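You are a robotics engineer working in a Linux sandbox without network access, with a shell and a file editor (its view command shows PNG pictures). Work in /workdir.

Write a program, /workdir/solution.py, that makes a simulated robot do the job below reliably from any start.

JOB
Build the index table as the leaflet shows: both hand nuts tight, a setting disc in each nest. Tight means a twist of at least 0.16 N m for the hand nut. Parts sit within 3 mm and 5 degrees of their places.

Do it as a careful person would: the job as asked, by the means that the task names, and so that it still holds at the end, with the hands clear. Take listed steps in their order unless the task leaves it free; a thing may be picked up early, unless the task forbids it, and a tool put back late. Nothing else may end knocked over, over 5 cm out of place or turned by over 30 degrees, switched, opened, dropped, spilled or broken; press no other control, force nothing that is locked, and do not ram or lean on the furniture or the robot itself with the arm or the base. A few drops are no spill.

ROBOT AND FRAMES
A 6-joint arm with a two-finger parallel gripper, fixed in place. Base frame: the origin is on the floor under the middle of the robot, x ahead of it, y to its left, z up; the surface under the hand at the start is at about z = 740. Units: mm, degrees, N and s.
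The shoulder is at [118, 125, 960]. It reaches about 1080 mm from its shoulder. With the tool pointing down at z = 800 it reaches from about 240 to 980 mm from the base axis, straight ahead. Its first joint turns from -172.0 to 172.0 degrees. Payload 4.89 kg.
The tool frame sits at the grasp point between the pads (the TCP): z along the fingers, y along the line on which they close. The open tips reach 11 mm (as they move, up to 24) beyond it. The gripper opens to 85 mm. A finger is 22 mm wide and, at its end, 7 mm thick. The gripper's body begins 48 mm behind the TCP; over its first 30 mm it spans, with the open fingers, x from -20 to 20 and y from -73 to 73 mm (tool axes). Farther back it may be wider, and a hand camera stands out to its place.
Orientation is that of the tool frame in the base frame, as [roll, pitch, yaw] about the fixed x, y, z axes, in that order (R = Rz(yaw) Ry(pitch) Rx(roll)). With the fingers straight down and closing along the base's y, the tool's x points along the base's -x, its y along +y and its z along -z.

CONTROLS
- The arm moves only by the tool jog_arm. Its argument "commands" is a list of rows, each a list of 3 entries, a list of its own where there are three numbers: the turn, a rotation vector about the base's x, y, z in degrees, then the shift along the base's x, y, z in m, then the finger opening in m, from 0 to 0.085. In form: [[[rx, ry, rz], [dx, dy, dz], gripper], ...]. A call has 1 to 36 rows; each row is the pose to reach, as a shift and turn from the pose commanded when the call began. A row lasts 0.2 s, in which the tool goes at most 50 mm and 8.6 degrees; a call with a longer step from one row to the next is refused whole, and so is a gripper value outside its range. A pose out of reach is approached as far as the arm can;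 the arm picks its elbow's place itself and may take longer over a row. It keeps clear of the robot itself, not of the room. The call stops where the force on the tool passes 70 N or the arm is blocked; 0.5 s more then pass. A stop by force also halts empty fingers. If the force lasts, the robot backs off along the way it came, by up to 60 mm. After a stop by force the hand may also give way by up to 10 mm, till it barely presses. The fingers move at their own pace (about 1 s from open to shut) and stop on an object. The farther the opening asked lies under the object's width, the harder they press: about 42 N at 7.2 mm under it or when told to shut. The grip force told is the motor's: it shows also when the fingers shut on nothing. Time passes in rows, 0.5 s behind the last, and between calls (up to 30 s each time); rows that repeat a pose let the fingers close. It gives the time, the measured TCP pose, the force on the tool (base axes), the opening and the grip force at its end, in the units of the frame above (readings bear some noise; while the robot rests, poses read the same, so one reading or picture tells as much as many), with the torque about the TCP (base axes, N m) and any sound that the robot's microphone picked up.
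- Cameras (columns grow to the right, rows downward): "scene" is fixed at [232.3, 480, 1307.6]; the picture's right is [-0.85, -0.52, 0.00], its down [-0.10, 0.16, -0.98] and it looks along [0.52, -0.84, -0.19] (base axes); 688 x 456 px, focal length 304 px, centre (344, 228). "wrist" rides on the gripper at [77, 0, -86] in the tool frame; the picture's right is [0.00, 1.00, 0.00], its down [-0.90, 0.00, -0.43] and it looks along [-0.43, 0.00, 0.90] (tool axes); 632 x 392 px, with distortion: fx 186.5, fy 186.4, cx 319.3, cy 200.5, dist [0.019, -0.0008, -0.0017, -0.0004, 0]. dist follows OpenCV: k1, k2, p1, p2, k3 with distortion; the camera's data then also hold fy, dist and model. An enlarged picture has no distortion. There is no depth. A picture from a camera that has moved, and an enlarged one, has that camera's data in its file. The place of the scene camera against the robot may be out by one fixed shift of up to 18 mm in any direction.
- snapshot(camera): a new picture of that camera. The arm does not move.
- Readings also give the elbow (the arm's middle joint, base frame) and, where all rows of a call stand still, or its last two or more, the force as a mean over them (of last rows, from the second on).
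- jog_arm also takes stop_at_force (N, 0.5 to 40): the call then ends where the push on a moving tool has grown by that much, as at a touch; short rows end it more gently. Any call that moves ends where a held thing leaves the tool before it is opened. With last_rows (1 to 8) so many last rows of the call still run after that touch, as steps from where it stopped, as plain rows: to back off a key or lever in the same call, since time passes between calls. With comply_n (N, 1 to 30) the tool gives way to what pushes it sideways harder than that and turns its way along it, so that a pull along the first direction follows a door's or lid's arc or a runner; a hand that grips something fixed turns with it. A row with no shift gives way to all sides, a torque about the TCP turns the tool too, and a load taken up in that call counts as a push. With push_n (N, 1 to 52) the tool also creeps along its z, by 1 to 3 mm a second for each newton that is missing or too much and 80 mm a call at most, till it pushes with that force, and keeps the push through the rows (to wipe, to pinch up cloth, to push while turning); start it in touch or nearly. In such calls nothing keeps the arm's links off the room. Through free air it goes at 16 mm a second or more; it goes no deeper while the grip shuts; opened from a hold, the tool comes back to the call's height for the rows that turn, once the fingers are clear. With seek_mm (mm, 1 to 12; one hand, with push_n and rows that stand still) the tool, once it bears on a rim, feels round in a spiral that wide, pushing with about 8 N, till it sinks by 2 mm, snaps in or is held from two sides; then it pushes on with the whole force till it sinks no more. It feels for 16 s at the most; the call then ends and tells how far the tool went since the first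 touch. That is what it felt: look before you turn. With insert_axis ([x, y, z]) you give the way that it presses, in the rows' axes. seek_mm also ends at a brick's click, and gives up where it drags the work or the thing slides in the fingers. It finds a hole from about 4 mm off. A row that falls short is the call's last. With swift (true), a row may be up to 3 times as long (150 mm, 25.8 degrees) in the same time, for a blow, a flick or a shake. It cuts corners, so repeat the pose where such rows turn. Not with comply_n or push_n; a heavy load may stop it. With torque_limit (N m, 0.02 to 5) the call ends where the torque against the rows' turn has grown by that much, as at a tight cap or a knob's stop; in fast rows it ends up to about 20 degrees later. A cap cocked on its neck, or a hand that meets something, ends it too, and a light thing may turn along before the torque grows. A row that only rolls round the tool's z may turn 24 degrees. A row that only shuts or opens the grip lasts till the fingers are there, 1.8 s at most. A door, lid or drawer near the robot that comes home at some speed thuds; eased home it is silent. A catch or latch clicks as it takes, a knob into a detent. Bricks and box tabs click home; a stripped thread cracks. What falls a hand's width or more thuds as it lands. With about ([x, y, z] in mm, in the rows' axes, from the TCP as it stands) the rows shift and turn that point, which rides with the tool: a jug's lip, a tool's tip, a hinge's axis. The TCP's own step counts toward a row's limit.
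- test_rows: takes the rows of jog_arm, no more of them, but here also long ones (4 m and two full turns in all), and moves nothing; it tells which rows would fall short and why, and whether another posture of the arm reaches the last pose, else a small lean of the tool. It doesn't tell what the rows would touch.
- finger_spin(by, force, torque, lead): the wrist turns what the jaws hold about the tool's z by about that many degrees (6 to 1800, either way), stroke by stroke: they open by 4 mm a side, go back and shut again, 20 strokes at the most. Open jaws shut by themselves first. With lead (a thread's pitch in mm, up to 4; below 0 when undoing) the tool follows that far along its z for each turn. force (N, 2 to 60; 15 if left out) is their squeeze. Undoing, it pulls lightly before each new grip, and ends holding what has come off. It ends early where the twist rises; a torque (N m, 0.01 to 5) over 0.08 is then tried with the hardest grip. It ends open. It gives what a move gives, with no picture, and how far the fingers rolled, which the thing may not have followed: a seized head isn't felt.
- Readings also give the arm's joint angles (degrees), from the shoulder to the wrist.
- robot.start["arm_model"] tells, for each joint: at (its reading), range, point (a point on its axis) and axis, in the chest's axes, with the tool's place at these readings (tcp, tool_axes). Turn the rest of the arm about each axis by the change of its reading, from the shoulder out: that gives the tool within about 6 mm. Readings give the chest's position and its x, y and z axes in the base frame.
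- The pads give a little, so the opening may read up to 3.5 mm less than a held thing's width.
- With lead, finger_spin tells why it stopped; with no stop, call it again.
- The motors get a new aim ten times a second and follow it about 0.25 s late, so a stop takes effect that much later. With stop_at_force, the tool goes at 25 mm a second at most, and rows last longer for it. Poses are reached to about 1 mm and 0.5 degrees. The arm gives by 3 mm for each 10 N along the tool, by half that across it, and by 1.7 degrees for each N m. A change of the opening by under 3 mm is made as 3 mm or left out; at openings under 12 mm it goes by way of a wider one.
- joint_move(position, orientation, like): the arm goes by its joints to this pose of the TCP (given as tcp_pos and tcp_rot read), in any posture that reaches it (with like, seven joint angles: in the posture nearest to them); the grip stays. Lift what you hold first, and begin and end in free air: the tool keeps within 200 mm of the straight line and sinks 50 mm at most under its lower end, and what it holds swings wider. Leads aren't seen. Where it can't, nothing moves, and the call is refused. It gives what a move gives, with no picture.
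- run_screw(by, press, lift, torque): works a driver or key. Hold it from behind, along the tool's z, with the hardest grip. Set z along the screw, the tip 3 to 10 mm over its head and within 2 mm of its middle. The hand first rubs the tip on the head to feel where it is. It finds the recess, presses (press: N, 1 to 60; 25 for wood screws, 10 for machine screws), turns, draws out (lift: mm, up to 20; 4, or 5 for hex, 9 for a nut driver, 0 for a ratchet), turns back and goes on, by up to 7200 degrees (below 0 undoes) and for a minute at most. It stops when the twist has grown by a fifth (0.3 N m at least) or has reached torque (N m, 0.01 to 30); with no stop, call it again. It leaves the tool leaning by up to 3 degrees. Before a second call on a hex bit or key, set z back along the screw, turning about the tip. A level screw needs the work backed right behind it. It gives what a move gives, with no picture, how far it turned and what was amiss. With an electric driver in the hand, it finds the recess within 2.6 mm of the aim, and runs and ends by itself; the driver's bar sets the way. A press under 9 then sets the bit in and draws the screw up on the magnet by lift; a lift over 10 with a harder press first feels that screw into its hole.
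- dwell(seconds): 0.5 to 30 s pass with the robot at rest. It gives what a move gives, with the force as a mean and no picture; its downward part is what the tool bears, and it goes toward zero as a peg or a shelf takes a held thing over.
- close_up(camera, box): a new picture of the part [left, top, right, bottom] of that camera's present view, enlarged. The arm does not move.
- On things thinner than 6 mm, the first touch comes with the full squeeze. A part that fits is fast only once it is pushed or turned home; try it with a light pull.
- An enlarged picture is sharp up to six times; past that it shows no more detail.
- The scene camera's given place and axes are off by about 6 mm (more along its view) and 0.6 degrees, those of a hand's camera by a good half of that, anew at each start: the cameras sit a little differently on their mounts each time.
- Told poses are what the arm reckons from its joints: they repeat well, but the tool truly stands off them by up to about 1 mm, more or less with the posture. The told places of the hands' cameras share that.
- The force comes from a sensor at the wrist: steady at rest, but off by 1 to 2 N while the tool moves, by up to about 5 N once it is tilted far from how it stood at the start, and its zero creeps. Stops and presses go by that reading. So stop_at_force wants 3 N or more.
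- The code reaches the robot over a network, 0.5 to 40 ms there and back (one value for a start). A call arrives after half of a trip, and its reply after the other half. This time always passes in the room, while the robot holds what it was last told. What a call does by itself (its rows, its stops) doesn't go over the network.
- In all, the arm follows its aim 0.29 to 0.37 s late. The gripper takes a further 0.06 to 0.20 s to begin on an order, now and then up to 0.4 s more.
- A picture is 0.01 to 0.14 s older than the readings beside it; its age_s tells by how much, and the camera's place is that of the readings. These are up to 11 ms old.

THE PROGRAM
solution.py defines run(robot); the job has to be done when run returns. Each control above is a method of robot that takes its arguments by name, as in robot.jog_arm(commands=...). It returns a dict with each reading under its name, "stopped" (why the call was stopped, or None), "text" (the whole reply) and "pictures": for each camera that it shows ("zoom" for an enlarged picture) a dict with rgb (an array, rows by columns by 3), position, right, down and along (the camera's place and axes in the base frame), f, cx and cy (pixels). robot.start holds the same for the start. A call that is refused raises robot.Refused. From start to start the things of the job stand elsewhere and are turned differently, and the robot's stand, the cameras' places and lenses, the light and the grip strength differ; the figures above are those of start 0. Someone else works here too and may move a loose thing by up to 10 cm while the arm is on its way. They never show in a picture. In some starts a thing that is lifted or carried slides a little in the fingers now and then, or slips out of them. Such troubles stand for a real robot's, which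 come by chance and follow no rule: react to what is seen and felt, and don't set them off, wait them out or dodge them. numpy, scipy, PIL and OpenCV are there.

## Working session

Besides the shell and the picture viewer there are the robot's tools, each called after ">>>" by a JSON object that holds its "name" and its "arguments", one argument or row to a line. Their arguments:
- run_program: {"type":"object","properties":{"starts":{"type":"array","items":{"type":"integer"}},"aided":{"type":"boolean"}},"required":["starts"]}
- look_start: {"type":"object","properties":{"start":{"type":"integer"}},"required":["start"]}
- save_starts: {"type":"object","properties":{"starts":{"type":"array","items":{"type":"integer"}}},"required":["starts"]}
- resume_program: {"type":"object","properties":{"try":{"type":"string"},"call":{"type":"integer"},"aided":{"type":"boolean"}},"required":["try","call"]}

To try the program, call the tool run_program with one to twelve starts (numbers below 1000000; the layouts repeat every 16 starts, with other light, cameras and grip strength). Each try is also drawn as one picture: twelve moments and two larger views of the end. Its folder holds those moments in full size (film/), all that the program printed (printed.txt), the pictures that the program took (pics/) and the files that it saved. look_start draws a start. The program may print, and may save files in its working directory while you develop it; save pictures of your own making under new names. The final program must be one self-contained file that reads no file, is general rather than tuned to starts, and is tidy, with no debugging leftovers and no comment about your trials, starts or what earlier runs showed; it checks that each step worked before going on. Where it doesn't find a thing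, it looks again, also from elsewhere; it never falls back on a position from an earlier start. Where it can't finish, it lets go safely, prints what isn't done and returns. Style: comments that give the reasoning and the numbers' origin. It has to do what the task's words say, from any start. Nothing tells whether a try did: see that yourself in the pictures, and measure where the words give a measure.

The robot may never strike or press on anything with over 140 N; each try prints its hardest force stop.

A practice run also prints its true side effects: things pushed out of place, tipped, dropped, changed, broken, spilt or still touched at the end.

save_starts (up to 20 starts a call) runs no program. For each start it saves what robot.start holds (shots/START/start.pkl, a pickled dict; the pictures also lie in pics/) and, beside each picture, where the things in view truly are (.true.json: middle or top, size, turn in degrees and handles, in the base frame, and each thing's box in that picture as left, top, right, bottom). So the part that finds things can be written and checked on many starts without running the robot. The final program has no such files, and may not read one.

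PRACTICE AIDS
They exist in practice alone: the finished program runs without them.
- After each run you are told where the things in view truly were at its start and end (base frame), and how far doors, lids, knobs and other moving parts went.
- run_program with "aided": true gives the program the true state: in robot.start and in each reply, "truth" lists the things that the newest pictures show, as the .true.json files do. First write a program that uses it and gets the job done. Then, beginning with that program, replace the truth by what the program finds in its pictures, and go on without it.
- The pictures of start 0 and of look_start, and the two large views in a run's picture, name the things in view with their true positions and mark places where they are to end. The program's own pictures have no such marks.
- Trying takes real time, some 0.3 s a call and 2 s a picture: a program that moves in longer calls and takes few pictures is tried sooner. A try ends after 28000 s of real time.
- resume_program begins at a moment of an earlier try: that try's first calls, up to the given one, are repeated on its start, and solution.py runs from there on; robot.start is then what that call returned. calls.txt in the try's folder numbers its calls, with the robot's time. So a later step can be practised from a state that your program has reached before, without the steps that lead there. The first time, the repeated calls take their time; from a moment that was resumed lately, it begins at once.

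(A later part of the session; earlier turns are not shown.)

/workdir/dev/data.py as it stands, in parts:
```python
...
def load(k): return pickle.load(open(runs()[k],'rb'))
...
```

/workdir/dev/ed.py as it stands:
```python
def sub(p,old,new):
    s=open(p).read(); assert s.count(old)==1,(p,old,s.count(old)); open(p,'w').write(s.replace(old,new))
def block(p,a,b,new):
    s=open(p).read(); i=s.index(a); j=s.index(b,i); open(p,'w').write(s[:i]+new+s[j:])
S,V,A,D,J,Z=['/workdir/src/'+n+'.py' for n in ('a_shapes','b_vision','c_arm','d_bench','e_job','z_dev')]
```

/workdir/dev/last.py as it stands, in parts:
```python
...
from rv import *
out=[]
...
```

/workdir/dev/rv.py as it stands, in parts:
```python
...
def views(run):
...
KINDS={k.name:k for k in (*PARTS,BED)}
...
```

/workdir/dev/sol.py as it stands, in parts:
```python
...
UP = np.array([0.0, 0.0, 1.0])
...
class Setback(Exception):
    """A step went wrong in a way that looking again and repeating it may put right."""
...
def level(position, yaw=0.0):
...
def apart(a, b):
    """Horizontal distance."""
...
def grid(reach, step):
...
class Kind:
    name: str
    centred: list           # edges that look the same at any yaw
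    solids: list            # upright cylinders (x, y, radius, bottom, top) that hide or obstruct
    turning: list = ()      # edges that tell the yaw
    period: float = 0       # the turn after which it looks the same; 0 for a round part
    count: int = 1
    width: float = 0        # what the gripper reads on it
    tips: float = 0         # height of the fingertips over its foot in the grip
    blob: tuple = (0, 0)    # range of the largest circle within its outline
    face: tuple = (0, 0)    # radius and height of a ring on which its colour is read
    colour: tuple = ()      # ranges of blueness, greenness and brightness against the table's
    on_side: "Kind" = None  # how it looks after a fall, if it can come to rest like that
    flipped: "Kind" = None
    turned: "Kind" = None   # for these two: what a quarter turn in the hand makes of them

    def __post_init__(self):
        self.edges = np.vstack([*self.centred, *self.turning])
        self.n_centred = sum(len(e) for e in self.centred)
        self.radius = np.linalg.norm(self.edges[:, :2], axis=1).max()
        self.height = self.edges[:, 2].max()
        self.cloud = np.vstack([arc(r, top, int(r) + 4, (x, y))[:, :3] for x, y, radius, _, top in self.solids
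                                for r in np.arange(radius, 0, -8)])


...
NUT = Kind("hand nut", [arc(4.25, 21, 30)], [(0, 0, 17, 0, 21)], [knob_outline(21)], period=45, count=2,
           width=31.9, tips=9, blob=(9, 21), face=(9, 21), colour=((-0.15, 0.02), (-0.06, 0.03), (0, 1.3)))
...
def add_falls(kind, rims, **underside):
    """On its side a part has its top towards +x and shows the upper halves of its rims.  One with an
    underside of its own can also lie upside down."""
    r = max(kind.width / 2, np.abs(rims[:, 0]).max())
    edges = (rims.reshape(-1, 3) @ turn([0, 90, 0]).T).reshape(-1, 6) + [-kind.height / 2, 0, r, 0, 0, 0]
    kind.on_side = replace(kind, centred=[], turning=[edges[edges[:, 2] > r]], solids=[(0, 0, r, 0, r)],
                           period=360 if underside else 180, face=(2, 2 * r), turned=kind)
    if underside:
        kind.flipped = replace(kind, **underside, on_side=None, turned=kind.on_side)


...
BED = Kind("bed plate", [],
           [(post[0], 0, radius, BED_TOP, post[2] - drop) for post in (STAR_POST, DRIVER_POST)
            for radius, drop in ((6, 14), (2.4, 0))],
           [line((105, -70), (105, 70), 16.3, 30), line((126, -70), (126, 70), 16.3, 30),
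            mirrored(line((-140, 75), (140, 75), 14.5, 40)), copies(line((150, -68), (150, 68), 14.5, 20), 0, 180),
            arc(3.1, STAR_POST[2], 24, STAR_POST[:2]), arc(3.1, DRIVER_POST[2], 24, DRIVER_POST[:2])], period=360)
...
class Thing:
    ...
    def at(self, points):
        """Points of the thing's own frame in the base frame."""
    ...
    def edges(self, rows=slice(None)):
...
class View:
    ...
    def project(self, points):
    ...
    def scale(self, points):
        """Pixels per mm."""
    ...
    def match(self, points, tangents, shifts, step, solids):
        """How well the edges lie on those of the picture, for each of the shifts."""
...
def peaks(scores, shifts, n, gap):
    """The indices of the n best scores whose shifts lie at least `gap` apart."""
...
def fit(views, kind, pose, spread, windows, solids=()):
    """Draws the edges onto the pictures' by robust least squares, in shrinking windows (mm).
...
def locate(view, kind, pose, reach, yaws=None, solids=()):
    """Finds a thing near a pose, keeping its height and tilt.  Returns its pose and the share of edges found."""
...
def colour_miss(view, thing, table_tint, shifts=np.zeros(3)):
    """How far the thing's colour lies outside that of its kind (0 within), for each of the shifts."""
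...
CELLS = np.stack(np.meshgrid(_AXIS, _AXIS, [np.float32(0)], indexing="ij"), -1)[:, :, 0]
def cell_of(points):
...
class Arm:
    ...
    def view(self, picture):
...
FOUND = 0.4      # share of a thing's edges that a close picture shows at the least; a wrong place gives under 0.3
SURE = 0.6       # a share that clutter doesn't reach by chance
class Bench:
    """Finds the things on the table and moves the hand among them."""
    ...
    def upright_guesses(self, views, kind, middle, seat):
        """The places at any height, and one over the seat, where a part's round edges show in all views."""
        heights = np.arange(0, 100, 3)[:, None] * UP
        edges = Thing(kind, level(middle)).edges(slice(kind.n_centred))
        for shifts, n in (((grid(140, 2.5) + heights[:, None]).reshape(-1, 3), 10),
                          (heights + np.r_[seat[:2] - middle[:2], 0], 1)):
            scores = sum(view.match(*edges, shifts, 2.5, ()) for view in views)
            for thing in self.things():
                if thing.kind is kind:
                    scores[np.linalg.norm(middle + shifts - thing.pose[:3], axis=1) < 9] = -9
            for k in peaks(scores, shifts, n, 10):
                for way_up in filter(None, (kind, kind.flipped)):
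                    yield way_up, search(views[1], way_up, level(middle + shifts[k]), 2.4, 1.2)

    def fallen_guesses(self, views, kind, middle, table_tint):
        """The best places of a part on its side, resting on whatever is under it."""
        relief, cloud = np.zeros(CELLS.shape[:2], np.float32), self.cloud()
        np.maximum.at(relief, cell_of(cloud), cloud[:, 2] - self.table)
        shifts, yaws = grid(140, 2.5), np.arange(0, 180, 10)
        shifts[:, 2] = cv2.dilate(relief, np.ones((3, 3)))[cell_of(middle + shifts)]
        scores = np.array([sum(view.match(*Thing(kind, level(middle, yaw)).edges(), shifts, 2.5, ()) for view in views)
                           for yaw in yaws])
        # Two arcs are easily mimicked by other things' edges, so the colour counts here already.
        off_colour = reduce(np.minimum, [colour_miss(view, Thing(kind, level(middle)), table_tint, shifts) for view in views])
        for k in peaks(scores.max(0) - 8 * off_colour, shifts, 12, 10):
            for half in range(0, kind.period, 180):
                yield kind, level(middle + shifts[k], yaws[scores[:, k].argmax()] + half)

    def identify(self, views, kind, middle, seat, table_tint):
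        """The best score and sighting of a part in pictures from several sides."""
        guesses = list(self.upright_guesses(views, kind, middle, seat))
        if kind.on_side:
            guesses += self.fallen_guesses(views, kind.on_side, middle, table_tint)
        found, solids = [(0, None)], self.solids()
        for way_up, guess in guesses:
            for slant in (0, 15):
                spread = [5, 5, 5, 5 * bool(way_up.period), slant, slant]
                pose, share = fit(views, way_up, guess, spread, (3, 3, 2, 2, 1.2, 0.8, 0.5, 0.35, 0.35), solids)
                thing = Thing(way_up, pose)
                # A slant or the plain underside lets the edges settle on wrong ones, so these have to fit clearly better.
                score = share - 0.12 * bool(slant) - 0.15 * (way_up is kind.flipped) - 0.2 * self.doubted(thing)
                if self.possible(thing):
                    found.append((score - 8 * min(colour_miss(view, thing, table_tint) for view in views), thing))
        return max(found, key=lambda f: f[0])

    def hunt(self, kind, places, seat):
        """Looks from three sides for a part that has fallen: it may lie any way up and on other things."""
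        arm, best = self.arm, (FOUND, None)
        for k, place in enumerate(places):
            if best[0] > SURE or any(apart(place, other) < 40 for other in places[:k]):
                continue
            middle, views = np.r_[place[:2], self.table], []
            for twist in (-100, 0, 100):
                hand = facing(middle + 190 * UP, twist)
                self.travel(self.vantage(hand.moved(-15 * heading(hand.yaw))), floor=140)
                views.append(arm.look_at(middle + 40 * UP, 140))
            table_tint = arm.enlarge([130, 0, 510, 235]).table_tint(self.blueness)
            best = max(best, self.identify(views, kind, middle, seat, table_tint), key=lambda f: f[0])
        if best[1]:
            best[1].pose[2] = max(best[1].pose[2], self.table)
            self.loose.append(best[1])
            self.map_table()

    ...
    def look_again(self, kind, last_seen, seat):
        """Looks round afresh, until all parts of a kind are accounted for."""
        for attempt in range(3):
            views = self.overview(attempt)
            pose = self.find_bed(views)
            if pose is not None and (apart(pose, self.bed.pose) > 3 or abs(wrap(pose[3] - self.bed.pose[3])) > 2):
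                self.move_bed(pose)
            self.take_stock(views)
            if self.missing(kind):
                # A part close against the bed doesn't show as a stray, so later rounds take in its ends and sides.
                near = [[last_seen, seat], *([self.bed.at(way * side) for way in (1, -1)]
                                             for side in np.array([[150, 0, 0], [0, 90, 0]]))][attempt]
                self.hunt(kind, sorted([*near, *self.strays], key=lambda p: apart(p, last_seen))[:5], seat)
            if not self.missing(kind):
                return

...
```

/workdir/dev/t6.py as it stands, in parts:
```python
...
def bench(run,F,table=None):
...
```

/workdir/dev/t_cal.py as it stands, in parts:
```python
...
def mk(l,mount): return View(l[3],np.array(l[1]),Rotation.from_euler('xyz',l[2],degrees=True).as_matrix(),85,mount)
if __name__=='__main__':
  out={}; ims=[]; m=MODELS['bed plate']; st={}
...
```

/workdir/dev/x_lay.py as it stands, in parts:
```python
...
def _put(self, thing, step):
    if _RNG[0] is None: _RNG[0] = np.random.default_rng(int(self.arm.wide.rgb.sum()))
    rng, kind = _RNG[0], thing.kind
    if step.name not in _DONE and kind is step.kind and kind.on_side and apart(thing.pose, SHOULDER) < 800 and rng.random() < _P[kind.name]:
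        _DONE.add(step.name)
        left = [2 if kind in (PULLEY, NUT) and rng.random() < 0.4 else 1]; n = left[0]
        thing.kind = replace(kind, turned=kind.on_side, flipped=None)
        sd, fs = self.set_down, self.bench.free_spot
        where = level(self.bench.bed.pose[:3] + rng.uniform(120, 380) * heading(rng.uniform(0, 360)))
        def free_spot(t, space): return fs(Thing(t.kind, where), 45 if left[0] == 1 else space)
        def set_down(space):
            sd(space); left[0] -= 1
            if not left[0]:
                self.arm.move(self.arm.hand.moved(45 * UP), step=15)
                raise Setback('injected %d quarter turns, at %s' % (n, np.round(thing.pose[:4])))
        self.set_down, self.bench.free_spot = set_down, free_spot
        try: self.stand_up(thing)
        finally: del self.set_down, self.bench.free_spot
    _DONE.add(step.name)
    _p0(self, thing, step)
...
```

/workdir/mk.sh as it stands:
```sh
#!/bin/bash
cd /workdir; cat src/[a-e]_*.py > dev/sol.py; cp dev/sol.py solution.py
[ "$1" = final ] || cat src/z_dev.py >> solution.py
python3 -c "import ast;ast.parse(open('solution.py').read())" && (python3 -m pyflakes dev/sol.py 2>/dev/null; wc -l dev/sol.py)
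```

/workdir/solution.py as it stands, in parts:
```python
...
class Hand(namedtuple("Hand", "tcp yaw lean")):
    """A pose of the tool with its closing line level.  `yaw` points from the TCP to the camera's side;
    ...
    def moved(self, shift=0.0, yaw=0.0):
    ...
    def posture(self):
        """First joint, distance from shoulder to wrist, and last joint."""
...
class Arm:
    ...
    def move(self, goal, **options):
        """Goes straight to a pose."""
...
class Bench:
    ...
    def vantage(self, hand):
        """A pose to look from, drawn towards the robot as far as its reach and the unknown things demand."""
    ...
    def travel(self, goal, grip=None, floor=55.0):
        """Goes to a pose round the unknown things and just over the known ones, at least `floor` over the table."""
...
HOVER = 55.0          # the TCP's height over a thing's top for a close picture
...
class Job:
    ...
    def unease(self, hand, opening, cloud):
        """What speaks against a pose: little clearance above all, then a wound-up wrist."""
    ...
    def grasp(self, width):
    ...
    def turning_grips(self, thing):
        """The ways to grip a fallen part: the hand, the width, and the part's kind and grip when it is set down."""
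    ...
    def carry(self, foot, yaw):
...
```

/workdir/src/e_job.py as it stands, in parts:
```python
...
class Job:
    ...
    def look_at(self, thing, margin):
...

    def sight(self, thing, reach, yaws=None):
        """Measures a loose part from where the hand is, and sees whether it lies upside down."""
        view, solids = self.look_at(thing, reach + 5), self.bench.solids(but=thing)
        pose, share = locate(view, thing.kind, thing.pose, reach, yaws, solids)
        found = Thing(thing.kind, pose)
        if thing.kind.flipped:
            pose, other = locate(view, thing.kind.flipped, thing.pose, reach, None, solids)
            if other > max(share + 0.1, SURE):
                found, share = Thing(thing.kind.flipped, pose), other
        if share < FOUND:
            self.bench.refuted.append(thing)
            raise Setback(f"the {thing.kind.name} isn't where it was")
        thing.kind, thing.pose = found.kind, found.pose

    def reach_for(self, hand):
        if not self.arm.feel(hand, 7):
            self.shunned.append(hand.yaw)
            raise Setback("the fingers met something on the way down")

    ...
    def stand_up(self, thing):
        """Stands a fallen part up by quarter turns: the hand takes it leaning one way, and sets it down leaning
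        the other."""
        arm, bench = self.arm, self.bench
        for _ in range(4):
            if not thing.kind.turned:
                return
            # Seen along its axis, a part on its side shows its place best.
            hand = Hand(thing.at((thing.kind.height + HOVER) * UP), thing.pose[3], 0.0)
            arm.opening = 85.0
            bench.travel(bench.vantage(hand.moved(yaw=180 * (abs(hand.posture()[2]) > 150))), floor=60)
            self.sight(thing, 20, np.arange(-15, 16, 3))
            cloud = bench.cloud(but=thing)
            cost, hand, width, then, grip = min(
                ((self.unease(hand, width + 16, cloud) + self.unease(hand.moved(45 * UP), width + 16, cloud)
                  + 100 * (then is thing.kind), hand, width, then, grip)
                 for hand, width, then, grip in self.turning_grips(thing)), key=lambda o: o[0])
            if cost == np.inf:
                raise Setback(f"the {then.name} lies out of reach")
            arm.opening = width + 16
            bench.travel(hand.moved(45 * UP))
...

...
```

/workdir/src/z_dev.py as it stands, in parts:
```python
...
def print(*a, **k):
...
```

```bash
cd /workdir && for r in 33 37; do echo == $r; awk '/^#/{n=$1} /^>>>/{print n, $0}' runs/028_start$r/dev.txt | cut -c1-130 | head -34; done
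```

```text
== 33
#33 >>> tall bush: injected 1 quarter turns, at [ 410. -578.  741.   52.]
#46 >>> tall bush: the tall bush isn't where it was
#60 >>> tall bush: the tall bush isn't where it was
#79 >>> hunt #74 at [ 365. -499.] best 0.59 side [ 364. -501.   -1.   54.    0.    0.]
#87 >>> hunt #82 at [ 588. -553.] best 0.34 side [ 722. -602.    1.  131.    0.    0.]
#95 >>> hunt #90 at [  428. -1080.] best 0.27 side [  460. -1129.     0.   140.     0.     0.]
#131 >>> short bush: injected 1 quarter turns, at [ 765. -436.  741. -113.]
#149 >>> hunt #144 at [ 765. -436.] best 0.67 side [ 767. -436.   -2.   66.    0.    0.]
#224 >>> toothed pulley: injected 2 quarter turns, at [ 580. -235.  741.  112.]
#257 >>> toothed pulley: the toothed pulley lay upside down
#406 >>> hand nut on the star post: injected 1 quarter turns, at [ 750. -445.  741. -119.]
#419 >>> hand nut on the star post: the hand nut isn't where it was
#437 >>> hunt #432 at [ 739. -431.] best 0.32 side [ 807. -536.   -3.  313.  -15.  -12.]
#445 >>> hunt #440 at [ 588. -554.] best 0.35 side [ 724. -624.   -1.  312.    0.    0.]
#453 >>> hunt #448 at [  436. -1071.] best 0.39 up [  455. -1055.    -4.    25.     7.    13.]
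#469 >>> hunt #464 at [ 748. -440.] best 0.30 side [ 640. -481.    1.   53.    0.    0.]
#477 >>> hunt #472 at [ 657. -619.] best 0.36 up [ 659. -702.   30.    8.    0.    0.]
#485 >>> hunt #480 at [ 439. -413.] best 0.35 side [ 478. -387.   -6.  306.    0.    0.]
#493 >>> hunt #488 at [ 806. -122.] best 0.21 side [ 822. -109.   -3.  219.    0.    0.]
#509 >>> hunt #504 at [ 748. -440.] best 0.33 side [ 640. -481.    0.   52.    0.    0.]
#517 >>> hunt #512 at [ 610. -450.] best 0.35 side [ 566. -446.  -10.   43.    0.    0.]
#525 >>> hunt #520 at [ 486. -581.] best 0.37 side [ 455. -526.   13.   40.    0.    0.]
#533 >>> hunt #528 at [ 175. -884.] best 0.21 side [  93. -955.   -1.   47.    0.    0.]
#541 >>> hunt #536 at [  402. -1128.] best 0.43 side [  388. -1157.     4.   203.     0.     0.]
#544 >>> hand nut on the star post: the hand nut isn't where it was
#562 >>> hunt #557 at [  388. -1157.] best 0.40 up [  440. -1047.    49.     2.     0.     0.]
#570 >>> hunt #565 at [ 588. -554.] best 0.33 side [ 725. -624.   -2.  312.    0.    0.]
#578 >>> hunt #573 at [ 748. -439.] best 0.30 side [ 640. -480.   -4.  228.    0.    0.]
#586 >>> hunt #581 at [ 806. -122.] best 0.20 side [ 822. -108.   -2.  218.    0.    0.]
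#586 >>> hand nut on the star post: the hand nut lies out of reach
#603 >>> hunt #598 at [  440. -1047.] best 0.39 side [  365. -1155.     0.    14.     0.     0.]
#611 >>> hunt #606 at [ 588. -554.] best 0.32 up [ 655. -680.   73.   18.    0.    0.]
#619 >>> hunt #614 at [ 749. -439.] best 0.31 side [ 778. -552.   -2.  133.    0.    0.]
#627 >>> hunt #622 at [ 806. -122.] best 0.22 side [ 823. -119.   -4.  178.    0.    0.]
== 37
#91 >>> toothed pulley: injected 1 quarter turns, at [ 292. -537.  740.   68.]
#108 >>> hunt #103 at [ 292. -537.] best 0.67 side [ 299. -540.    1.   67.    0.    0.]
#140 >>> toothed pulley: the toothed pulley lay upside down
#188 >>> hand nut on the driver post: injected 1 quarter turns, at [ 325. -836.  740.   10.]
#192 >>> hand nut on the driver post: the arm was stopped on its way
#296 >>> hand nut on the star post: the hand nut isn't where it was
#314 >>> hunt #309 at [ 319. -827.] best 0.42 up [ 443. -817.   62.    1.   -4.   -7.]
#322 >>> hunt #317 at [ 511. -499.] best 0.37 side [ 413. -518.   -1.  143.    0.    0.]
#325 >>> hand nut on the star post: the hand nut isn't where it was
#342 >>> hunt #337 at [ 443. -817.] best 0.45 up [ 436. -686.   -7.    5.    0.    0.]
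#350 >>> hunt #345 at [ 327. -836.] best 0.39 side [ 437. -855.    1.   48.    0.    0.]
#358 >>> hunt #353 at [ 511. -499.] best 0.38 side [ 525. -410.   15.  239.    0.    0.]
#360 >>> hand nut on the star post: the hand nut isn't where it was
#377 >>> hunt #372 at [ 436. -686.] best 0.42 side [ 464. -813.   -3.  309.  -16.   -8.]
#385 >>> hunt #380 at [ 327. -836.] best 0.38 side [ 463. -810.    1.  308.   -8.  -12.]
#393 >>> hunt #388 at [ 511. -499.] best 0.40 up [ 515. -397.   -2.    4.    0.    0.]
#395 >>> hand nut on the star post: the hand nut isn't where it was
#412 >>> hunt #407 at [ 464. -813.] best 0.40 side [ 522. -788.    2.  224.    0.    0.]
#420 >>> hunt #415 at [ 327. -835.] best 0.37 side [ 437. -855.    2.   48.    0.    0.]
#428 >>> hunt #423 at [ 511. -499.] best 0.41 side [ 539. -409.   -0.  251.    8.   -7.]
#431 >>> hand nut on the star post: the hand nut isn't where it was
#448 >>> hunt #443 at [ 539. -409.] best 0.39 side [ 541. -409.   14.   50.    0.    0.]
#456 >>> hunt #451 at [ 511. -499.] best 0.36 up [ 515. -396.    3.   30.    0.    0.]
#464 >>> hunt #459 at [ 327. -836.] best 0.38 side [ 437. -855.    2.   49.    0.    0.]
#480 >>> hunt #475 at [ 571. -426.] best 0.37 side [ 549. -415.   13.   50.    0.    0.]
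#488 >>> hunt #483 at [ 606. -536.] best 0.43 up [ 611. -475.   -7.    5.    0.    0.]
#496 >>> hunt #491 at [ 380. -657.] best 0.35 up [ 480. -757.   79.   24.    0.    0.]
#504 >>> hunt #499 at [ 327. -835.] best 0.40 side [ 435. -853.   -2.   48.    0.    0.]
#508 >>> hand nut on the star post: the fingers met something on the way down
#526 >>> hunt #521 at [ 613. -474.] best 0.36 side [ 558. -423.   14.   51.    0.    0.]
#534 >>> hunt #529 at [ 511. -499.] best 0.37 side [ 537. -414.   -2.  247.    0.    0.]
#542 >>> hunt #537 at [ 327. -836.] best 0.39 side [ 437. -855.    1.   48.    0.    0.]
#558 >>> hunt #553 at [ 606. -536.] best 0.41 up [ 611. -475.   -7.    5.    0.    0.]
#566 >>> hunt #561 at [ 571. -426.] best 0.36 side [ 549. -414.   13.   49.    0.    0.]
```

```bash
cd /workdir/dev && python3 last.py 028_start33:419 028_start33:432:747,-444,756 028_start33:434:747,-444,756 028_start33:436:747,-444,756 028_start33:466:747,-444,756 028_start37:296 028_start37:345:325,-835,756 028_start37:347:325,-835,756 028_start37:349:325,-835,756 028_start33:46 028_start33:60 028_start33:74:364,-501,750 028_start37:103:299,-540,760 028_start37:105:299,-540,760 028_start37:107:299,-540,760
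```

```text
(no output)
```

View /tmp/m.png

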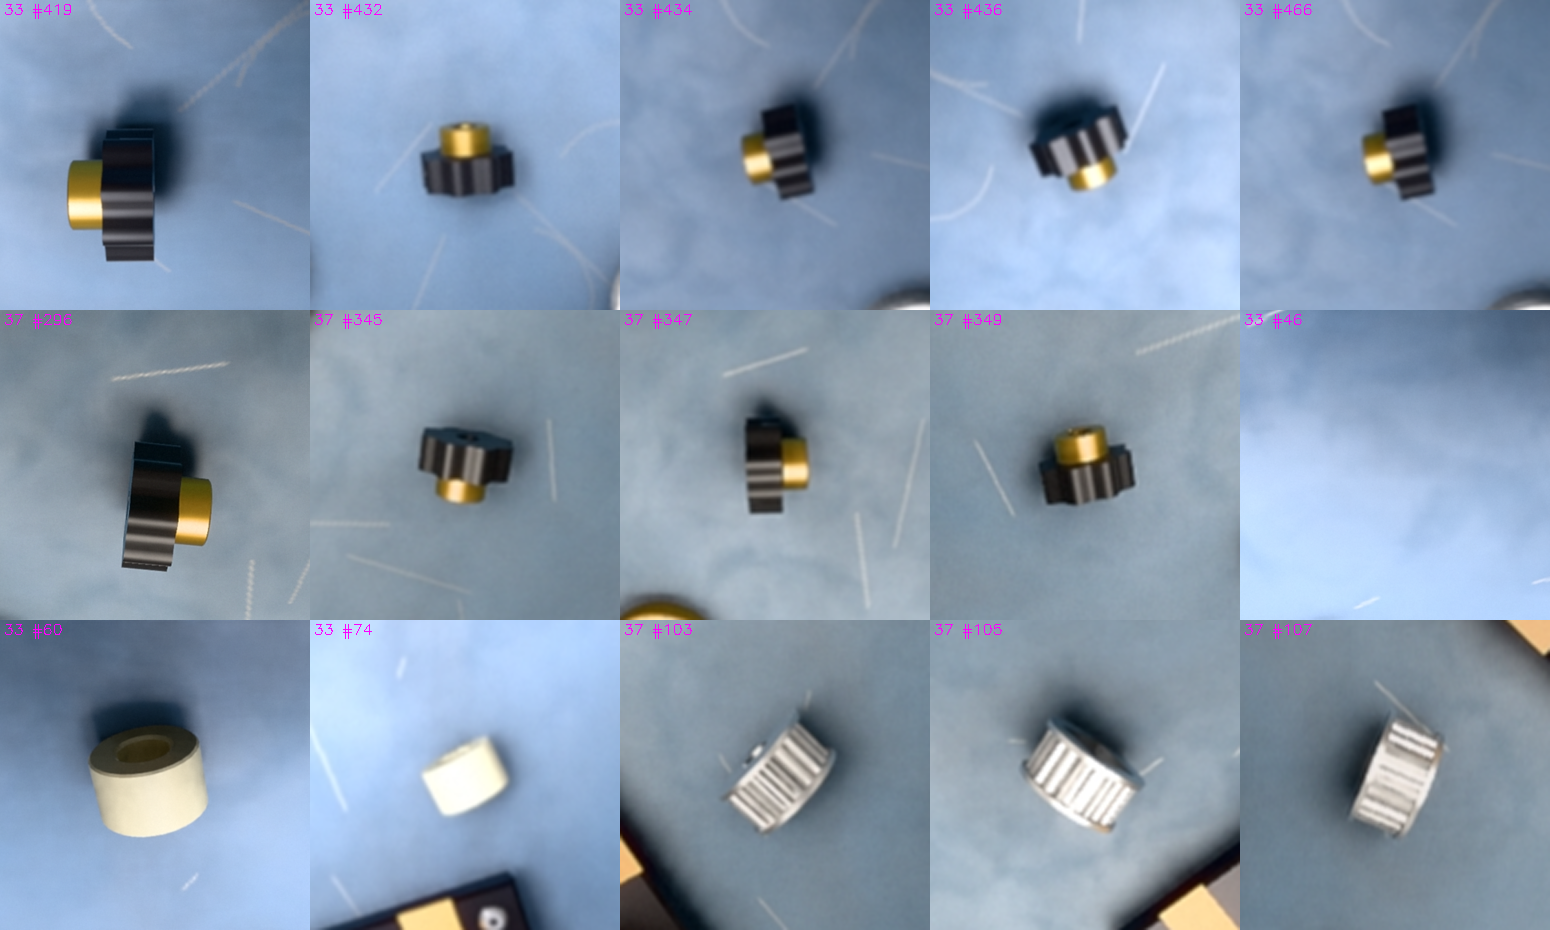

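```bash
cd /workdir/dev && cat > t10.py <<'E'
from rv import *
import sol
def way(k): return 'up' if not k.turned else 'flipped' if k.turned.turned else 'side'
def hunts(run):
    L,V,F=views(run); out=[]
    for ns,kn,mid,seat,tt,tz,bed,things in pickle.load(open('/workdir/runs/%s/hunts.pkl'%run,'rb')):
        b=Bench.__new__(Bench); b.bed=Thing(BED,bed); b.table=tz; b.built=[]; b.refuted=[]; b.loose=[Thing(KINDS[n],p) for n,p in things]
        out.append((ns,b,L,KINDS[kn],mid,seat,tt))
    return out
if __name__=='__main__':
    ims=[]
    for run,n0,true in (('028_start33',432,(747,-444)),('028_start37',345,(325,-835))):
        ns,b,L,kind,mid,seat,tt=[h for h in hunts(run) if h[0][0]==n0][0]; vs=[L[n] for n in ns]; k=kind.on_side; tz=b.table; res=[]
        for yaw in np.arange(0,360,10):
            sh=grid(10,1.25); sc=sum(v.match(*Thing(k,level([*true,tz],yaw)).edges(),sh,2.5,()) for v in vs); res.append((sc.max(),yaw,sh[sc.argmax()]))
        res.sort(key=lambda r:-r[0]); print(res[:4]); s,yaw,sh=res[0]
        x,q=fit(vs,k,level(np.r_[true,tz]+sh,yaw),[5,5,5,5,0,0],(3,3,2,2,1.2,.8,.5,.35,.35)); print(q,x,[colour_miss(v,Thing(k,x),tt) for v in vs])
        print([(way(w),g[:4]) for w,g in b.fallen_guesses(vs,k,mid,tt) if apart(g,np.array(true))<15])
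        for v in vs:
            u=v.project(x[:3]+[0,0,16]); r=int(28*v.scale(x[:3])); im=cv2.resize(cv2.getRectSubPix(np.ascontiguousarray(v.rgb[:,:,::-1]),(2*r,2*r),tuple(map(float,u))),(260,260),interpolation=cv2.INTER_CUBIC)
            for p in (v.project(Thing(k,x).edges()[0])-u)*130/r+130: cv2.circle(im,tuple(int(c) for c in p),1,(0,255,0),-1)
            ims.append(im)
    cv2.imwrite('/tmp/m.png',np.hstack(ims))
E
python3 t10.py
```

```text
[(np.float64(0.5925445446533215), np.int64(240), array([ 2.5, 10. ,  0. ])), (np.float64(0.48378602012043903), np.int64(60), array([-1.25,  1.25,  0.  ])), (np.float64(0.4705628522985179), np.int64(150), array([10.  ,  3.75,  0.  ])), (np.float64(0.4586861232759759), np.int64(160), array([-8.75,  2.5 ,  0.  ]))]
0.47134146 [ 750.14 -434.61  738.71  239.9     0.      0.  ] [np.float64(0.0), np.float64(0.0322075816988945), np.float64(0.0)]
[]
[(np.float64(0.6053693374299336), np.int64(190), array([1.25, 0.  , 0.  ])), (np.float64(0.5674629439951916), np.int64(100), array([-5.  , -6.25,  0.  ])), (np.float64(0.5510464623342958), np.int64(270), array([-2.5 , -6.25,  0.  ])), (np.float64(0.5485315073336728), np.int64(280), array([ 0.  , -6.25,  0.  ]))]
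0.744428 [ 325.92 -835.07  738.55  190.69    0.      0.  ] [np.float64(0.0), np.float64(0.0076907932758331354), np.float64(0.0)]
[]
```

View /tmp/m.png

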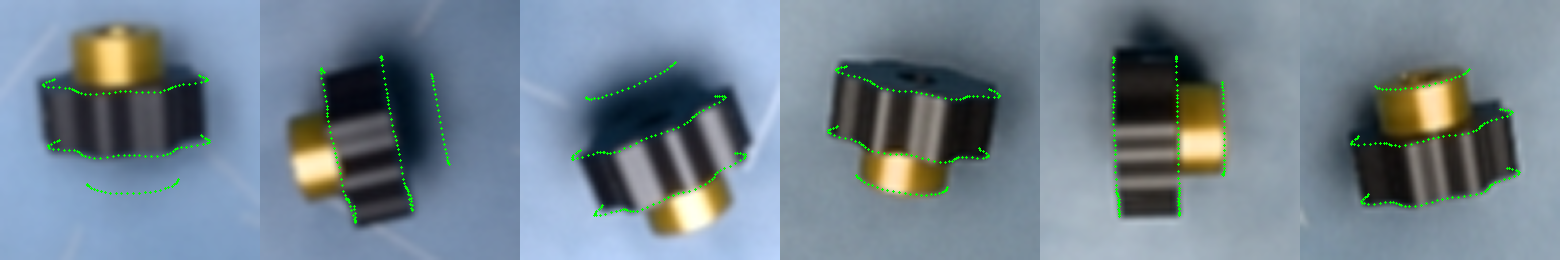

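```bash
cd /workdir && PYTHONPATH=dev python3 - <<'E'
from ed import *
block(D,"    def fallen_guesses(","    def identify(",'''    def fallen_guesses(self, views, kind, middle, table_tint):
        """The best places of a part on its side, resting on whatever is under it, and all directions at a stray."""
        relief, cloud = np.zeros(CELLS.shape[:2], np.float32), self.cloud()
        np.maximum.at(relief, cell_of(cloud), cloud[:, 2] - self.table)
        shifts, yaws = grid(140, 2.5), np.arange(0, kind.period, 12)
        shifts[:, 2] = cv2.dilate(relief, np.ones((3, 3)))[cell_of(middle + shifts)]
        scores = np.array([sum(view.match(*Thing(kind, level(middle, yaw)).edges(), shifts, 2.5, ()) for view in views)
                           for yaw in yaws])
        # Two arcs are easily mimicked by other things' edges, so the colour counts here already.
        scores -= 8 * reduce(np.minimum, [colour_miss(view, Thing(kind, level(middle)), table_tint, shifts) for view in views])
        for k in peaks(scores.max(0), shifts, 12, 10):
            yield kind, level(middle + shifts[k], yaws[scores[:, k].argmax()])
        for stray in self.strays:
            near = apart(middle + shifts, stray) < 16
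            if near.any():
                for yaw, k in zip(yaws, scores[:, near].argmax(1)):
                    yield kind, level(middle + shifts[near][k], yaw)

''')
sub(D,"def hunt(self, kind, places, seat):","def hunt(self, kind, places, seat, least):")
sub(D,"arm, best = self.arm, (FOUND, None)","arm, best = self.arm, (least, None)")
sub(D,"""                self.hunt(kind, sorted([*near, *self.strays], key=lambda p: apart(p, last_seen))[:5], seat)""",
"""                places = sorted([*near, *self.strays], key=lambda p: apart(p, last_seen))[:5]
                self.hunt(kind, places, seat, FOUND + 0.04 * (2 - attempt))      # clutter reaches 0.45 now and then""")
E
./mk.sh; cd dev; cat > t11.py <<'E'
from t10 import *
import time,re
for run,n0 in (('028_start33',464),('028_start37',345),('028_start38',None),('028_start39',None)):
    H=hunts(run)
    true={'33':(747,-444),'37':(325,-835),'38':(718,-447),'39':(772,-436)}[run[-2:]]
    ns,b,L,kind,mid,seat,tt=[h for h in H if h[3] is NUT and apart(h[4],np.array(true))<8][0]; vs=[L[n] for n in ns]; b.strays=[mid]
    t0=time.time(); s,t=b.identify(vs,kind,mid,seat,tt); print(run,ns,round(s,2),way(t.kind),t.pose,'%.0fs'%(time.time()-t0),[colour_miss(v,t,tt) for v in vs])
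E
python3 t11.py
```

```text
1569 dev/sol.py
028_start33 [464, 466, 468] 0.54 side [ 746.74 -442.8   738.97   60.35    0.      0.  ] 20s [np.float64(0.0), np.float64(0.030181838572025305), np.float64(0.031995913386344915)]
028_start37 [345, 347, 349] 0.74 side [ 325.98 -835.09  738.23  190.14    0.      0.  ] 20s [np.float64(0.0), np.float64(0.010927861928939825), np.float64(0.0)]
028_start38 [358, 360, 362] 0.57 side [ 721.42 -438.18  740.44  231.6     0.      0.  ] 20s [np.float64(0.0), np.float64(0.04513833999633789), np.float64(0.03385629832744598)]
028_start39 [354, 356, 358] 0.63 side [ 771.73 -436.42  738.43  166.59    0.      0.  ] 19s [np.float64(0.05987691849470139), np.float64(0.0), np.float64(0.0007627442479133661)]
```

```bash
cd /workdir && PYTHONPATH=dev python3 - <<'E'
from ed import *
block(J,"    def sight(","    def reach_for(",'''    def sight(self, thing, reach, yaws=None):
        """Measures a loose part from where the hand is, and sees whether it lies the other way round."""
        view, solids = self.look_at(thing, reach + 5), self.bench.solids(but=thing)
        pose, share = locate(view, thing.kind, thing.pose, reach, yaws, solids)
        kind, other = thing.kind, thing.kind.reverse
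        if other:
            other_pose, other_share = locate(view, other, pose + level(0 * UP, 180), reach, yaws, solids)
            if other_share > max(share + 0.1, SURE):
                kind, pose, share = other, other_pose, other_share
        if share < FOUND:
            self.bench.refuted.append(thing)
            raise Setback(f"the {kind.name} isn't where it was")
        thing.kind, thing.pose = kind, pose

''')
sub(S,'''    on_side: "Kind" = None  # how it looks after a fall, if it can come to rest like that
    flipped: "Kind" = None
    turned: "Kind" = None   # for these two: what a quarter turn in the hand makes of them
''','''    on_side: "Kind" = None  # how it looks after a fall, if it can come to rest like that
    reverse: "Kind" = None  # how it looks with top and underside swapped, if they differ
    turned: "Kind" = None   # for a fallen part: what a quarter turn in the hand makes of it
''')
sub(S,'''        kind.flipped = replace(kind, **underside, on_side=None, turned=kind.on_side)
''','''        kind.reverse = replace(kind, **underside, reverse=kind, turned=kind.on_side)
        kind.on_side.reverse = kind.on_side
''')
sub(D,"filter(None, (kind, kind.flipped))","filter(None, (kind, kind.reverse))")
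sub(D,"(way_up is kind.flipped)","(way_up is kind.reverse)")
sub(J,'''            self.sight(thing, 20, np.arange(-15, 16, 3))
''','''            self.sight(thing, 20, np.arange(-24, 25, 3))
            if not thing.kind.turned:
                return
''')
E
grep -n "flipped" src/*.py; sed -n '/def stand_up/,/def carry/p' src/e_job.py
```

```text
src/z_dev.py:55:def _way(k): return 'up' if not k.turned else 'flipped' if k.turned.turned else 'side'
    def stand_up(self, thing):
        """Stands a fallen part up by quarter turns: the hand takes it leaning one way, and sets it down leaning
        the other."""
        arm, bench = self.arm, self.bench
        for _ in range(4):
            if not thing.kind.turned:
                return
            # Seen along its axis, a part on its side shows its place best.
            hand = Hand(thing.at((thing.kind.height + HOVER) * UP), thing.pose[3], 0.0)
            arm.opening = 85.0
            bench.travel(bench.vantage(hand.moved(yaw=180 * (abs(hand.posture()[2]) > 150))), floor=60)
            self.sight(thing, 20, np.arange(-24, 25, 3))
            if not thing.kind.turned:
                return
            cloud = bench.cloud(but=thing)
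            cost, hand, width, then, grip = min(
                ((self.unease(hand, width + 16, cloud) + self.unease(hand.moved(45 * UP), width + 16, cloud)
                  + 100 * (then is thing.kind), hand, width, then, grip)
                 for hand, width, then, grip in self.turning_grips(thing)), key=lambda o: o[0])
            if cost == np.inf:
                raise Setback(f"the {then.name} lies out of reach")
            arm.opening = width + 16
            bench.travel(hand.moved(45 * UP))
            self.reach_for(hand)
            self.grasp(width)
            thing.kind, self.grip = then, grip
            arm.move(hand.moved(45 * UP))
            self.set_down(space=100)
            arm.move(arm.hand.moved(45 * UP), step=15)
        raise Setback(f"the {thing.kind.name} couldn't be stood up")

    def carry(self, foot, yaw):
```

```bash
cd /workdir && PYTHONPATH=dev python3 - <<'E'
from ed import *
sub(J,"locate(view, other, pose + level(0 * UP, 180)","locate(view, other, thing.pose + level(0 * UP, 180)")
block(J,"    def stand_up(","    def carry(",'''    def quarter_turn(self, thing):
        """The hand takes a fallen part leaning one way, and sets it down leaning the other."""
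        arm, cloud = self.arm, self.bench.cloud(but=thing)
        cost, hand, width, then, grip = min(
            ((self.unease(hand, width + 16, cloud) + self.unease(hand.moved(45 * UP), width + 16, cloud)
              + 100 * (then is thing.kind), hand, width, then, grip)
             for hand, width, then, grip in self.turning_grips(thing)), key=lambda o: o[0])
        if cost == np.inf:
            raise Setback(f"the {then.name} lies out of reach")
        arm.opening = width + 16
        self.bench.travel(hand.moved(45 * UP))
        self.reach_for(hand)
        self.grasp(width)
        thing.kind, self.grip = then, grip
        arm.move(hand.moved(45 * UP))
        self.set_down(space=100)
        arm.move(arm.hand.moved(45 * UP), step=15)

    def stand_up(self, thing):
        """Stands a part up if it has fallen over."""
        for _ in range(4):
            if thing.kind.turned:
                # Seen along its axis, a part on its side shows its place best.
                hand = Hand(thing.at((thing.kind.height + HOVER) * UP), thing.pose[3], 0.0)
                self.arm.opening = 85.0
                self.bench.travel(self.bench.vantage(hand.moved(yaw=180 * (abs(hand.posture()[2]) > 150))), floor=60)
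                self.sight(thing, 20, np.arange(-24, 25, 3))
            if not thing.kind.turned:
                return
            self.quarter_turn(thing)
        raise Setback(f"the {thing.kind.name} couldn't be stood up")

''')
E
sed -i 's/turned=kind.on_side, flipped=None/turned=kind.on_side, reverse=None/; s/^_P = .*/_P = {"tall bush": .1, "short bush": .1, "toothed pulley": .1, "hand nut": .8, "disc nest": .3, "setting disc": .6}/' dev/x_lay.py
grep -n "stopped on its way" -B1 runs/028_start3[78]/dev.txt | cut -c1-220; ./mk.sh && cat dev/x_lay.py >> solution.py
```

```text
runs/028_start37/dev.txt-249-#192 t=385.3 travel<overview n=25 p=[ 299.8 -697.5 1082.6] y=155.3 l=14.0 e=[20.  15.4 -1. ] r=[  34.4    6.5 -106.2] F=[-0.1, -0.2, 0.1] T=[0.05, 0.0, -0.04] w=84.8  
runs/028_start37/dev.txt:250:>>> hand nut on the driver post: the arm was stopped on its way
--
runs/028_start38/dev.txt-249-#201 t=463.5 travel<overview n=26 p=[ 318.2 -635.7 1083.3] y=-175.2 l=6.7 e=[ 38.6  44.4 -17.3] r=[  33.2   26.2 -108.8] F=[1.1, -1.0, -0.6] T=[0.16, 0.1, 0.14] w=84.7  
runs/028_start38/dev.txt:250:>>> toothed pulley: the arm was stopped on its way
1573 dev/sol.py
```

>>> {"name": "run_program", "arguments": {
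  "starts": [33,37,38,39]
}}

```text
start 33: the program ran to its end; ended at 983 s after 542 calls; force stops 0; side effects: none; picture: runs/029_start33/film.png
truly, at the start (base frame, mm): bed plate middle [548.0, -517.0, 788.0], turned 137.0 degrees; short bush middle [381.0, -389.0, 745.0], turned 41.0 degrees; tall bush middle [577.0, -238.0, 748.0], turned 68.0 degrees; driver wheel middle [228.0, -665.0, 759.0], turned -139.0 degrees; star wheel middle [436.0, -711.0, 755.0], turned -131.0 degrees; toothed pulley middle [316.0, -586.0, 750.0], turned -61.0 degrees; dial plate middle [985.0, -343.0, 753.0], turned 104.0 degrees; disc nest middle [706.0, -348.0, 748.0], turned -127.0 degrees; setting disc middle [294.0, -790.0, 746.0], turned -77.0 degrees; disc nest middle [689.0, -236.0, 748.0], turned -114.0 degrees; setting disc middle [155.0, -787.0, 746.0], turned -139.0 degrees; disc nest middle [851.0, -461.0, 748.0], turned -121.0 degrees; setting disc middle [226.0, -983.0, 746.0], turned -84.0 degrees; disc nest middle [805.0, -125.0, 748.0], turned 45.0 degrees; setting disc middle [175.0, -886.0, 746.0], turned 119.0 degrees; hand nut middle [77.0, -756.0, 750.0], turned 23.0 degrees
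truly, at the end (base frame, mm): bed plate middle [548.0, -516.0, 788.0], turned 137.0 degrees; driver wheel middle [503.0, -475.0, 786.0], turned 137.0 degrees; star wheel middle [588.0, -554.0, 788.0], turned -133.0 degrees; toothed pulley middle [511.0, -483.0, 808.0], turned -45.0 degrees; dial plate middle [588.0, -554.0, 810.0], turned 47.0 degrees; disc nest middle [536.0, -556.0, 813.0], turned -120.0 degrees; setting disc middle [536.0, -556.0, 823.0], turned -32.0 degrees; disc nest middle [640.0, -552.0, 813.0], turned -76.0 degrees; setting disc middle [590.0, -605.0, 823.0], turned -139.0 degrees; disc nest middle [590.0, -606.0, 813.0], turned 179.0 degrees; setting disc middle [586.0, -502.0, 823.0], turned -68.0 degrees; disc nest middle [586.0, -502.0, 813.0], turned 150.0 degrees; setting disc middle [640.0, -552.0, 823.0], turned -165.0 degrees; hand nut middle [588.0, -554.0, 834.0], turned 158.0 degrees; hand nut middle [511.0, -482.0, 829.0], turned -125.0 degrees; leaflet middle [736.0, -722.0, 873.0], turned -137.0 degrees
hand nut on the star post: injected 1 quarter turns, at [ 233. -660.  741.  151.]
disc nest 1: injected 1 quarter turns, at [ 535. -295.  741.  157.]
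disc nest 3: injected 1 quarter turns, at [ 320. -505.  741.  143.]
disc nest 4: injected 1 quarter turns, at [ 488. -675.  741.   37.]
All steps are done.

start 37: the program ran to its end; ended at 2679 s after 864 calls; force stops 0; side effects: none; picture: runs/029_start37/film.png
truly, at the start (base frame, mm): bed plate middle [475.0, -542.0, 788.0], turned -130.0 degrees; short bush middle [470.0, -718.0, 745.0], turned -26.0 degrees; tall bush middle [396.0, -395.0, 748.0], turned 116.0 degrees; driver wheel middle [132.0, -655.0, 759.0], turned -21.0 degrees; star wheel middle [352.0, -772.0, 755.0], turned -130.0 degrees; toothed pulley middle [347.0, -421.0, 750.0], turned 44.0 degrees; dial plate middle [581.0, -257.0, 753.0], turned -129.0 degrees; disc nest middle [778.0, -123.0, 748.0], turned -74.0 degrees; setting disc middle [56.0, -802.0, 746.0], turned -84.0 degrees; disc nest middle [804.0, -480.0, 748.0], turned -24.0 degrees; setting disc middle [219.0, -802.0, 746.0], turned -126.0 degrees; disc nest middle [758.0, -302.0, 748.0], turned 61.0 degrees; setting disc middle [381.0, -969.0, 746.0], turned 60.0 degrees; disc nest middle [703.0, -423.0, 748.0], turned -42.0 degrees; setting disc middle [292.0, -929.0, 746.0], turned -154.0 degrees; hand nut middle [206.0, -519.0, 750.0], turned 133.0 degrees
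truly, at the end (base frame, mm): bed plate middle [475.0, -542.0, 788.0], turned -130.0 degrees; driver wheel middle [435.0, -589.0, 786.0], turned -131.0 degrees; star wheel middle [511.0, -499.0, 788.0], turned -130.0 degrees; toothed pulley middle [443.0, -580.0, 808.0], turned 139.0 degrees; dial plate middle [511.0, -499.0, 810.0], turned -130.0 degrees; disc nest middle [778.0, -123.0, 748.0], turned -74.0 degrees; setting disc middle [56.0, -802.0, 746.0], turned -84.0 degrees; disc nest middle [804.0, -480.0, 748.0], turned -24.0 degrees; setting disc middle [219.0, -802.0, 746.0], turned -126.0 degrees; disc nest middle [758.0, -302.0, 748.0], turned 61.0 degrees; setting disc middle [381.0, -969.0, 746.0], turned 60.0 degrees; disc nest middle [703.0, -423.0, 748.0], turned -42.0 degrees; setting disc middle [292.0, -929.0, 746.0], turned -154.0 degrees; hand nut middle [443.0, -580.0, 829.0], turned 147.0 degrees; hand nut middle [890.0, -278.0, 756.0], turned -49.0 degrees
hand nut on the driver post: the hand nut isn't where it was
hand nut on the driver post: the fingers met something on the way down
hand nut on the driver post: the fingers met something on the way down
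hand nut on the driver post: the hand nut isn't where it was
hand nut on the driver post: the fingers met something on the way down
hand nut on the driver post: the hand nut isn't where it was
hand nut on the star post: the hand nut isn't where it was
hand nut on the star post: the hand nut isn't where it was
Not done (no hand nut was found): hand nut on the star post, disc nest 1, disc nest 2, disc nest 3, disc nest 4, setting disc 1, setting disc 2, setting disc 3, setting disc 4

start 38: the program ran to its end; ended at 3197 s after 1148 calls; force stops 0; side effects: none; picture: runs/029_start38/film.png
truly, at the start (base frame, mm): bed plate middle [502.0, -498.0, 788.0], turned -137.0 degrees; short bush middle [695.0, -490.0, 745.0], turned 46.0 degrees; tall bush middle [478.0, -301.0, 748.0], turned -100.0 degrees; driver wheel middle [226.0, -604.0, 759.0], turned -136.0 degrees; star wheel middle [355.0, -729.0, 755.0], turned -127.0 degrees; toothed pulley middle [273.0, -478.0, 750.0], turned -65.0 degrees; dial plate middle [651.0, -175.0, 753.0], turned 40.0 degrees; disc nest middle [699.0, -362.0, 748.0], turned 23.0 degrees; setting disc middle [182.0, -867.0, 746.0], turned -17.0 degrees; disc nest middle [843.0, -399.0, 748.0], turned 37.0 degrees; setting disc middle [427.0, -883.0, 746.0], turned 179.0 degrees; disc nest middle [758.0, -77.0, 748.0], turned 127.0 degrees; setting disc middle [157.0, -731.0, 746.0], turned 172.0 degrees; disc nest middle [822.0, -306.0, 748.0], turned 39.0 degrees; setting disc middle [581.0, -592.0, 746.0], turned -40.0 degrees; hand nut middle [117.0, -665.0, 750.0], turned -136.0 degrees
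truly, at the end (base frame, mm): bed plate middle [502.0, -497.0, 788.0], turned -137.0 degrees; driver wheel middle [456.0, -539.0, 786.0], turned -138.0 degrees; star wheel middle [542.0, -460.0, 788.0], turned -137.0 degrees; toothed pulley middle [465.0, -531.0, 808.0], turned 41.0 degrees; dial plate middle [542.0, -460.0, 810.0], turned 44.0 degrees; disc nest middle [540.0, -511.0, 813.0], turned -8.0 degrees; setting disc middle [490.0, -458.0, 823.0], turned 58.0 degrees; disc nest middle [594.0, -461.0, 813.0], turned 67.0 degrees; setting disc middle [593.0, -461.0, 823.0], turned -151.0 degrees; disc nest middle [489.0, -458.0, 813.0], turned 127.0 degrees; setting disc middle [543.0, -408.0, 823.0], turned -158.0 degrees; disc nest middle [543.0, -408.0, 813.0], turned 9.0 degrees; setting disc middle [540.0, -512.0, 823.0], turned -40.0 degrees; hand nut middle [465.0, -531.0, 829.0], turned -131.0 degrees; hand nut middle [542.0, -460.0, 834.0], turned -162.0 degrees; leaflet middle [763.0, -709.0, 873.0], turned -133.0 degrees
hand nut on the driver post: injected 2 quarter turns, at [ 650. -527.  741. -121.]
hand nut on the driver post: the hand nut isn't where it was
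hand nut on the driver post: the hand nut isn't where it was
hand nut on the driver post: the hand nut isn't where it was
hand nut on the driver post: the hand nut isn't where it was
hand nut on the driver post: the hand nut isn't where it was
hand nut on the star post: the hand nut lies out of reach
hand nut on the star post: the hand nut isn't where it was
hand nut on the star post: the fingers met something on the way down
hand nut on the star post: the hand nut isn't where it was
hand nut on the star post: the hand nut isn't where it was
setting disc 1: the fingers met something on the way down
All steps are done.

start 39: the program ran to its end; ended at 1107 s after 577 calls; force stops 0; side effects: none; picture: runs/029_start39/film.png
truly, at the start (base frame, mm): bed plate middle [437.0, -552.0, 788.0], turned -159.0 degrees; short bush middle [322.0, -400.0, 745.0], turned 156.0 degrees; tall bush middle [408.0, -353.0, 748.0], turned 51.0 degrees; driver wheel middle [140.0, -650.0, 759.0], turned -128.0 degrees; star wheel middle [249.0, -766.0, 755.0], turned -43.0 degrees; toothed pulley middle [291.0, -451.0, 750.0], turned -124.0 degrees; dial plate middle [557.0, -243.0, 753.0], turned 48.0 degrees; disc nest middle [861.0, -410.0, 748.0], turned 97.0 degrees; setting disc middle [106.0, -870.0, 746.0], turned 40.0 degrees; disc nest middle [637.0, -426.0, 748.0], turned -115.0 degrees; setting disc middle [-8.0, -773.0, 746.0], turned 26.0 degrees; disc nest middle [756.0, -345.0, 748.0], turned -28.0 degrees; setting disc middle [435.0, -917.0, 746.0], turned 149.0 degrees; disc nest middle [862.0, -248.0, 748.0], turned -79.0 degrees; setting disc middle [172.0, -913.0, 746.0], turned -66.0 degrees; hand nut middle [179.0, -518.0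, 750.0], turned 89.0 degrees
truly, at the end (base frame, mm): bed plate middle [437.0, -552.0, 788.0], turned -159.0 degrees; driver wheel middle [380.0, -574.0, 786.0], turned -160.0 degrees; star wheel middle [488.0, -533.0, 788.0], turned -69.0 degrees; toothed pulley middle [390.0, -570.0, 808.0], turned -72.0 degrees; dial plate middle [488.0, -533.0, 810.0], turned 21.0 degrees; disc nest middle [509.0, -485.0, 813.0], turned 68.0 degrees; setting disc middle [509.0, -485.0, 823.0], turned 56.0 degrees; disc nest middle [467.0, -580.0, 813.0], turned -145.0 degrees; setting disc middle [440.0, -512.0, 823.0], turned 32.0 degrees; disc nest middle [535.0, -554.0, 813.0], turned -28.0 degrees; setting disc middle [466.0, -580.0, 823.0], turned 150.0 degrees; disc nest middle [441.0, -512.0, 813.0], turned -79.0 degrees; setting disc middle [535.0, -554.0, 823.0], turned 9.0 degrees; hand nut middle [390.0, -570.0, 829.0], turned 88.0 degrees; hand nut middle [488.0, -533.0, 834.0], turned -172.0 degrees; leaflet middle [686.0, -746.0, 873.0], turned -124.0 degrees
short bush: the short bush isn't where it was
hand nut on the driver post: injected 2 quarter turns, at [ 208. -800.  739.   -0.]
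hand nut on the star post: the hand nut lay upside down
setting disc 4: injected 1 quarter turns, at [ 255. -828.  739.    8.]
setting disc 4: the arm was stopped on its way
All steps are done.
```

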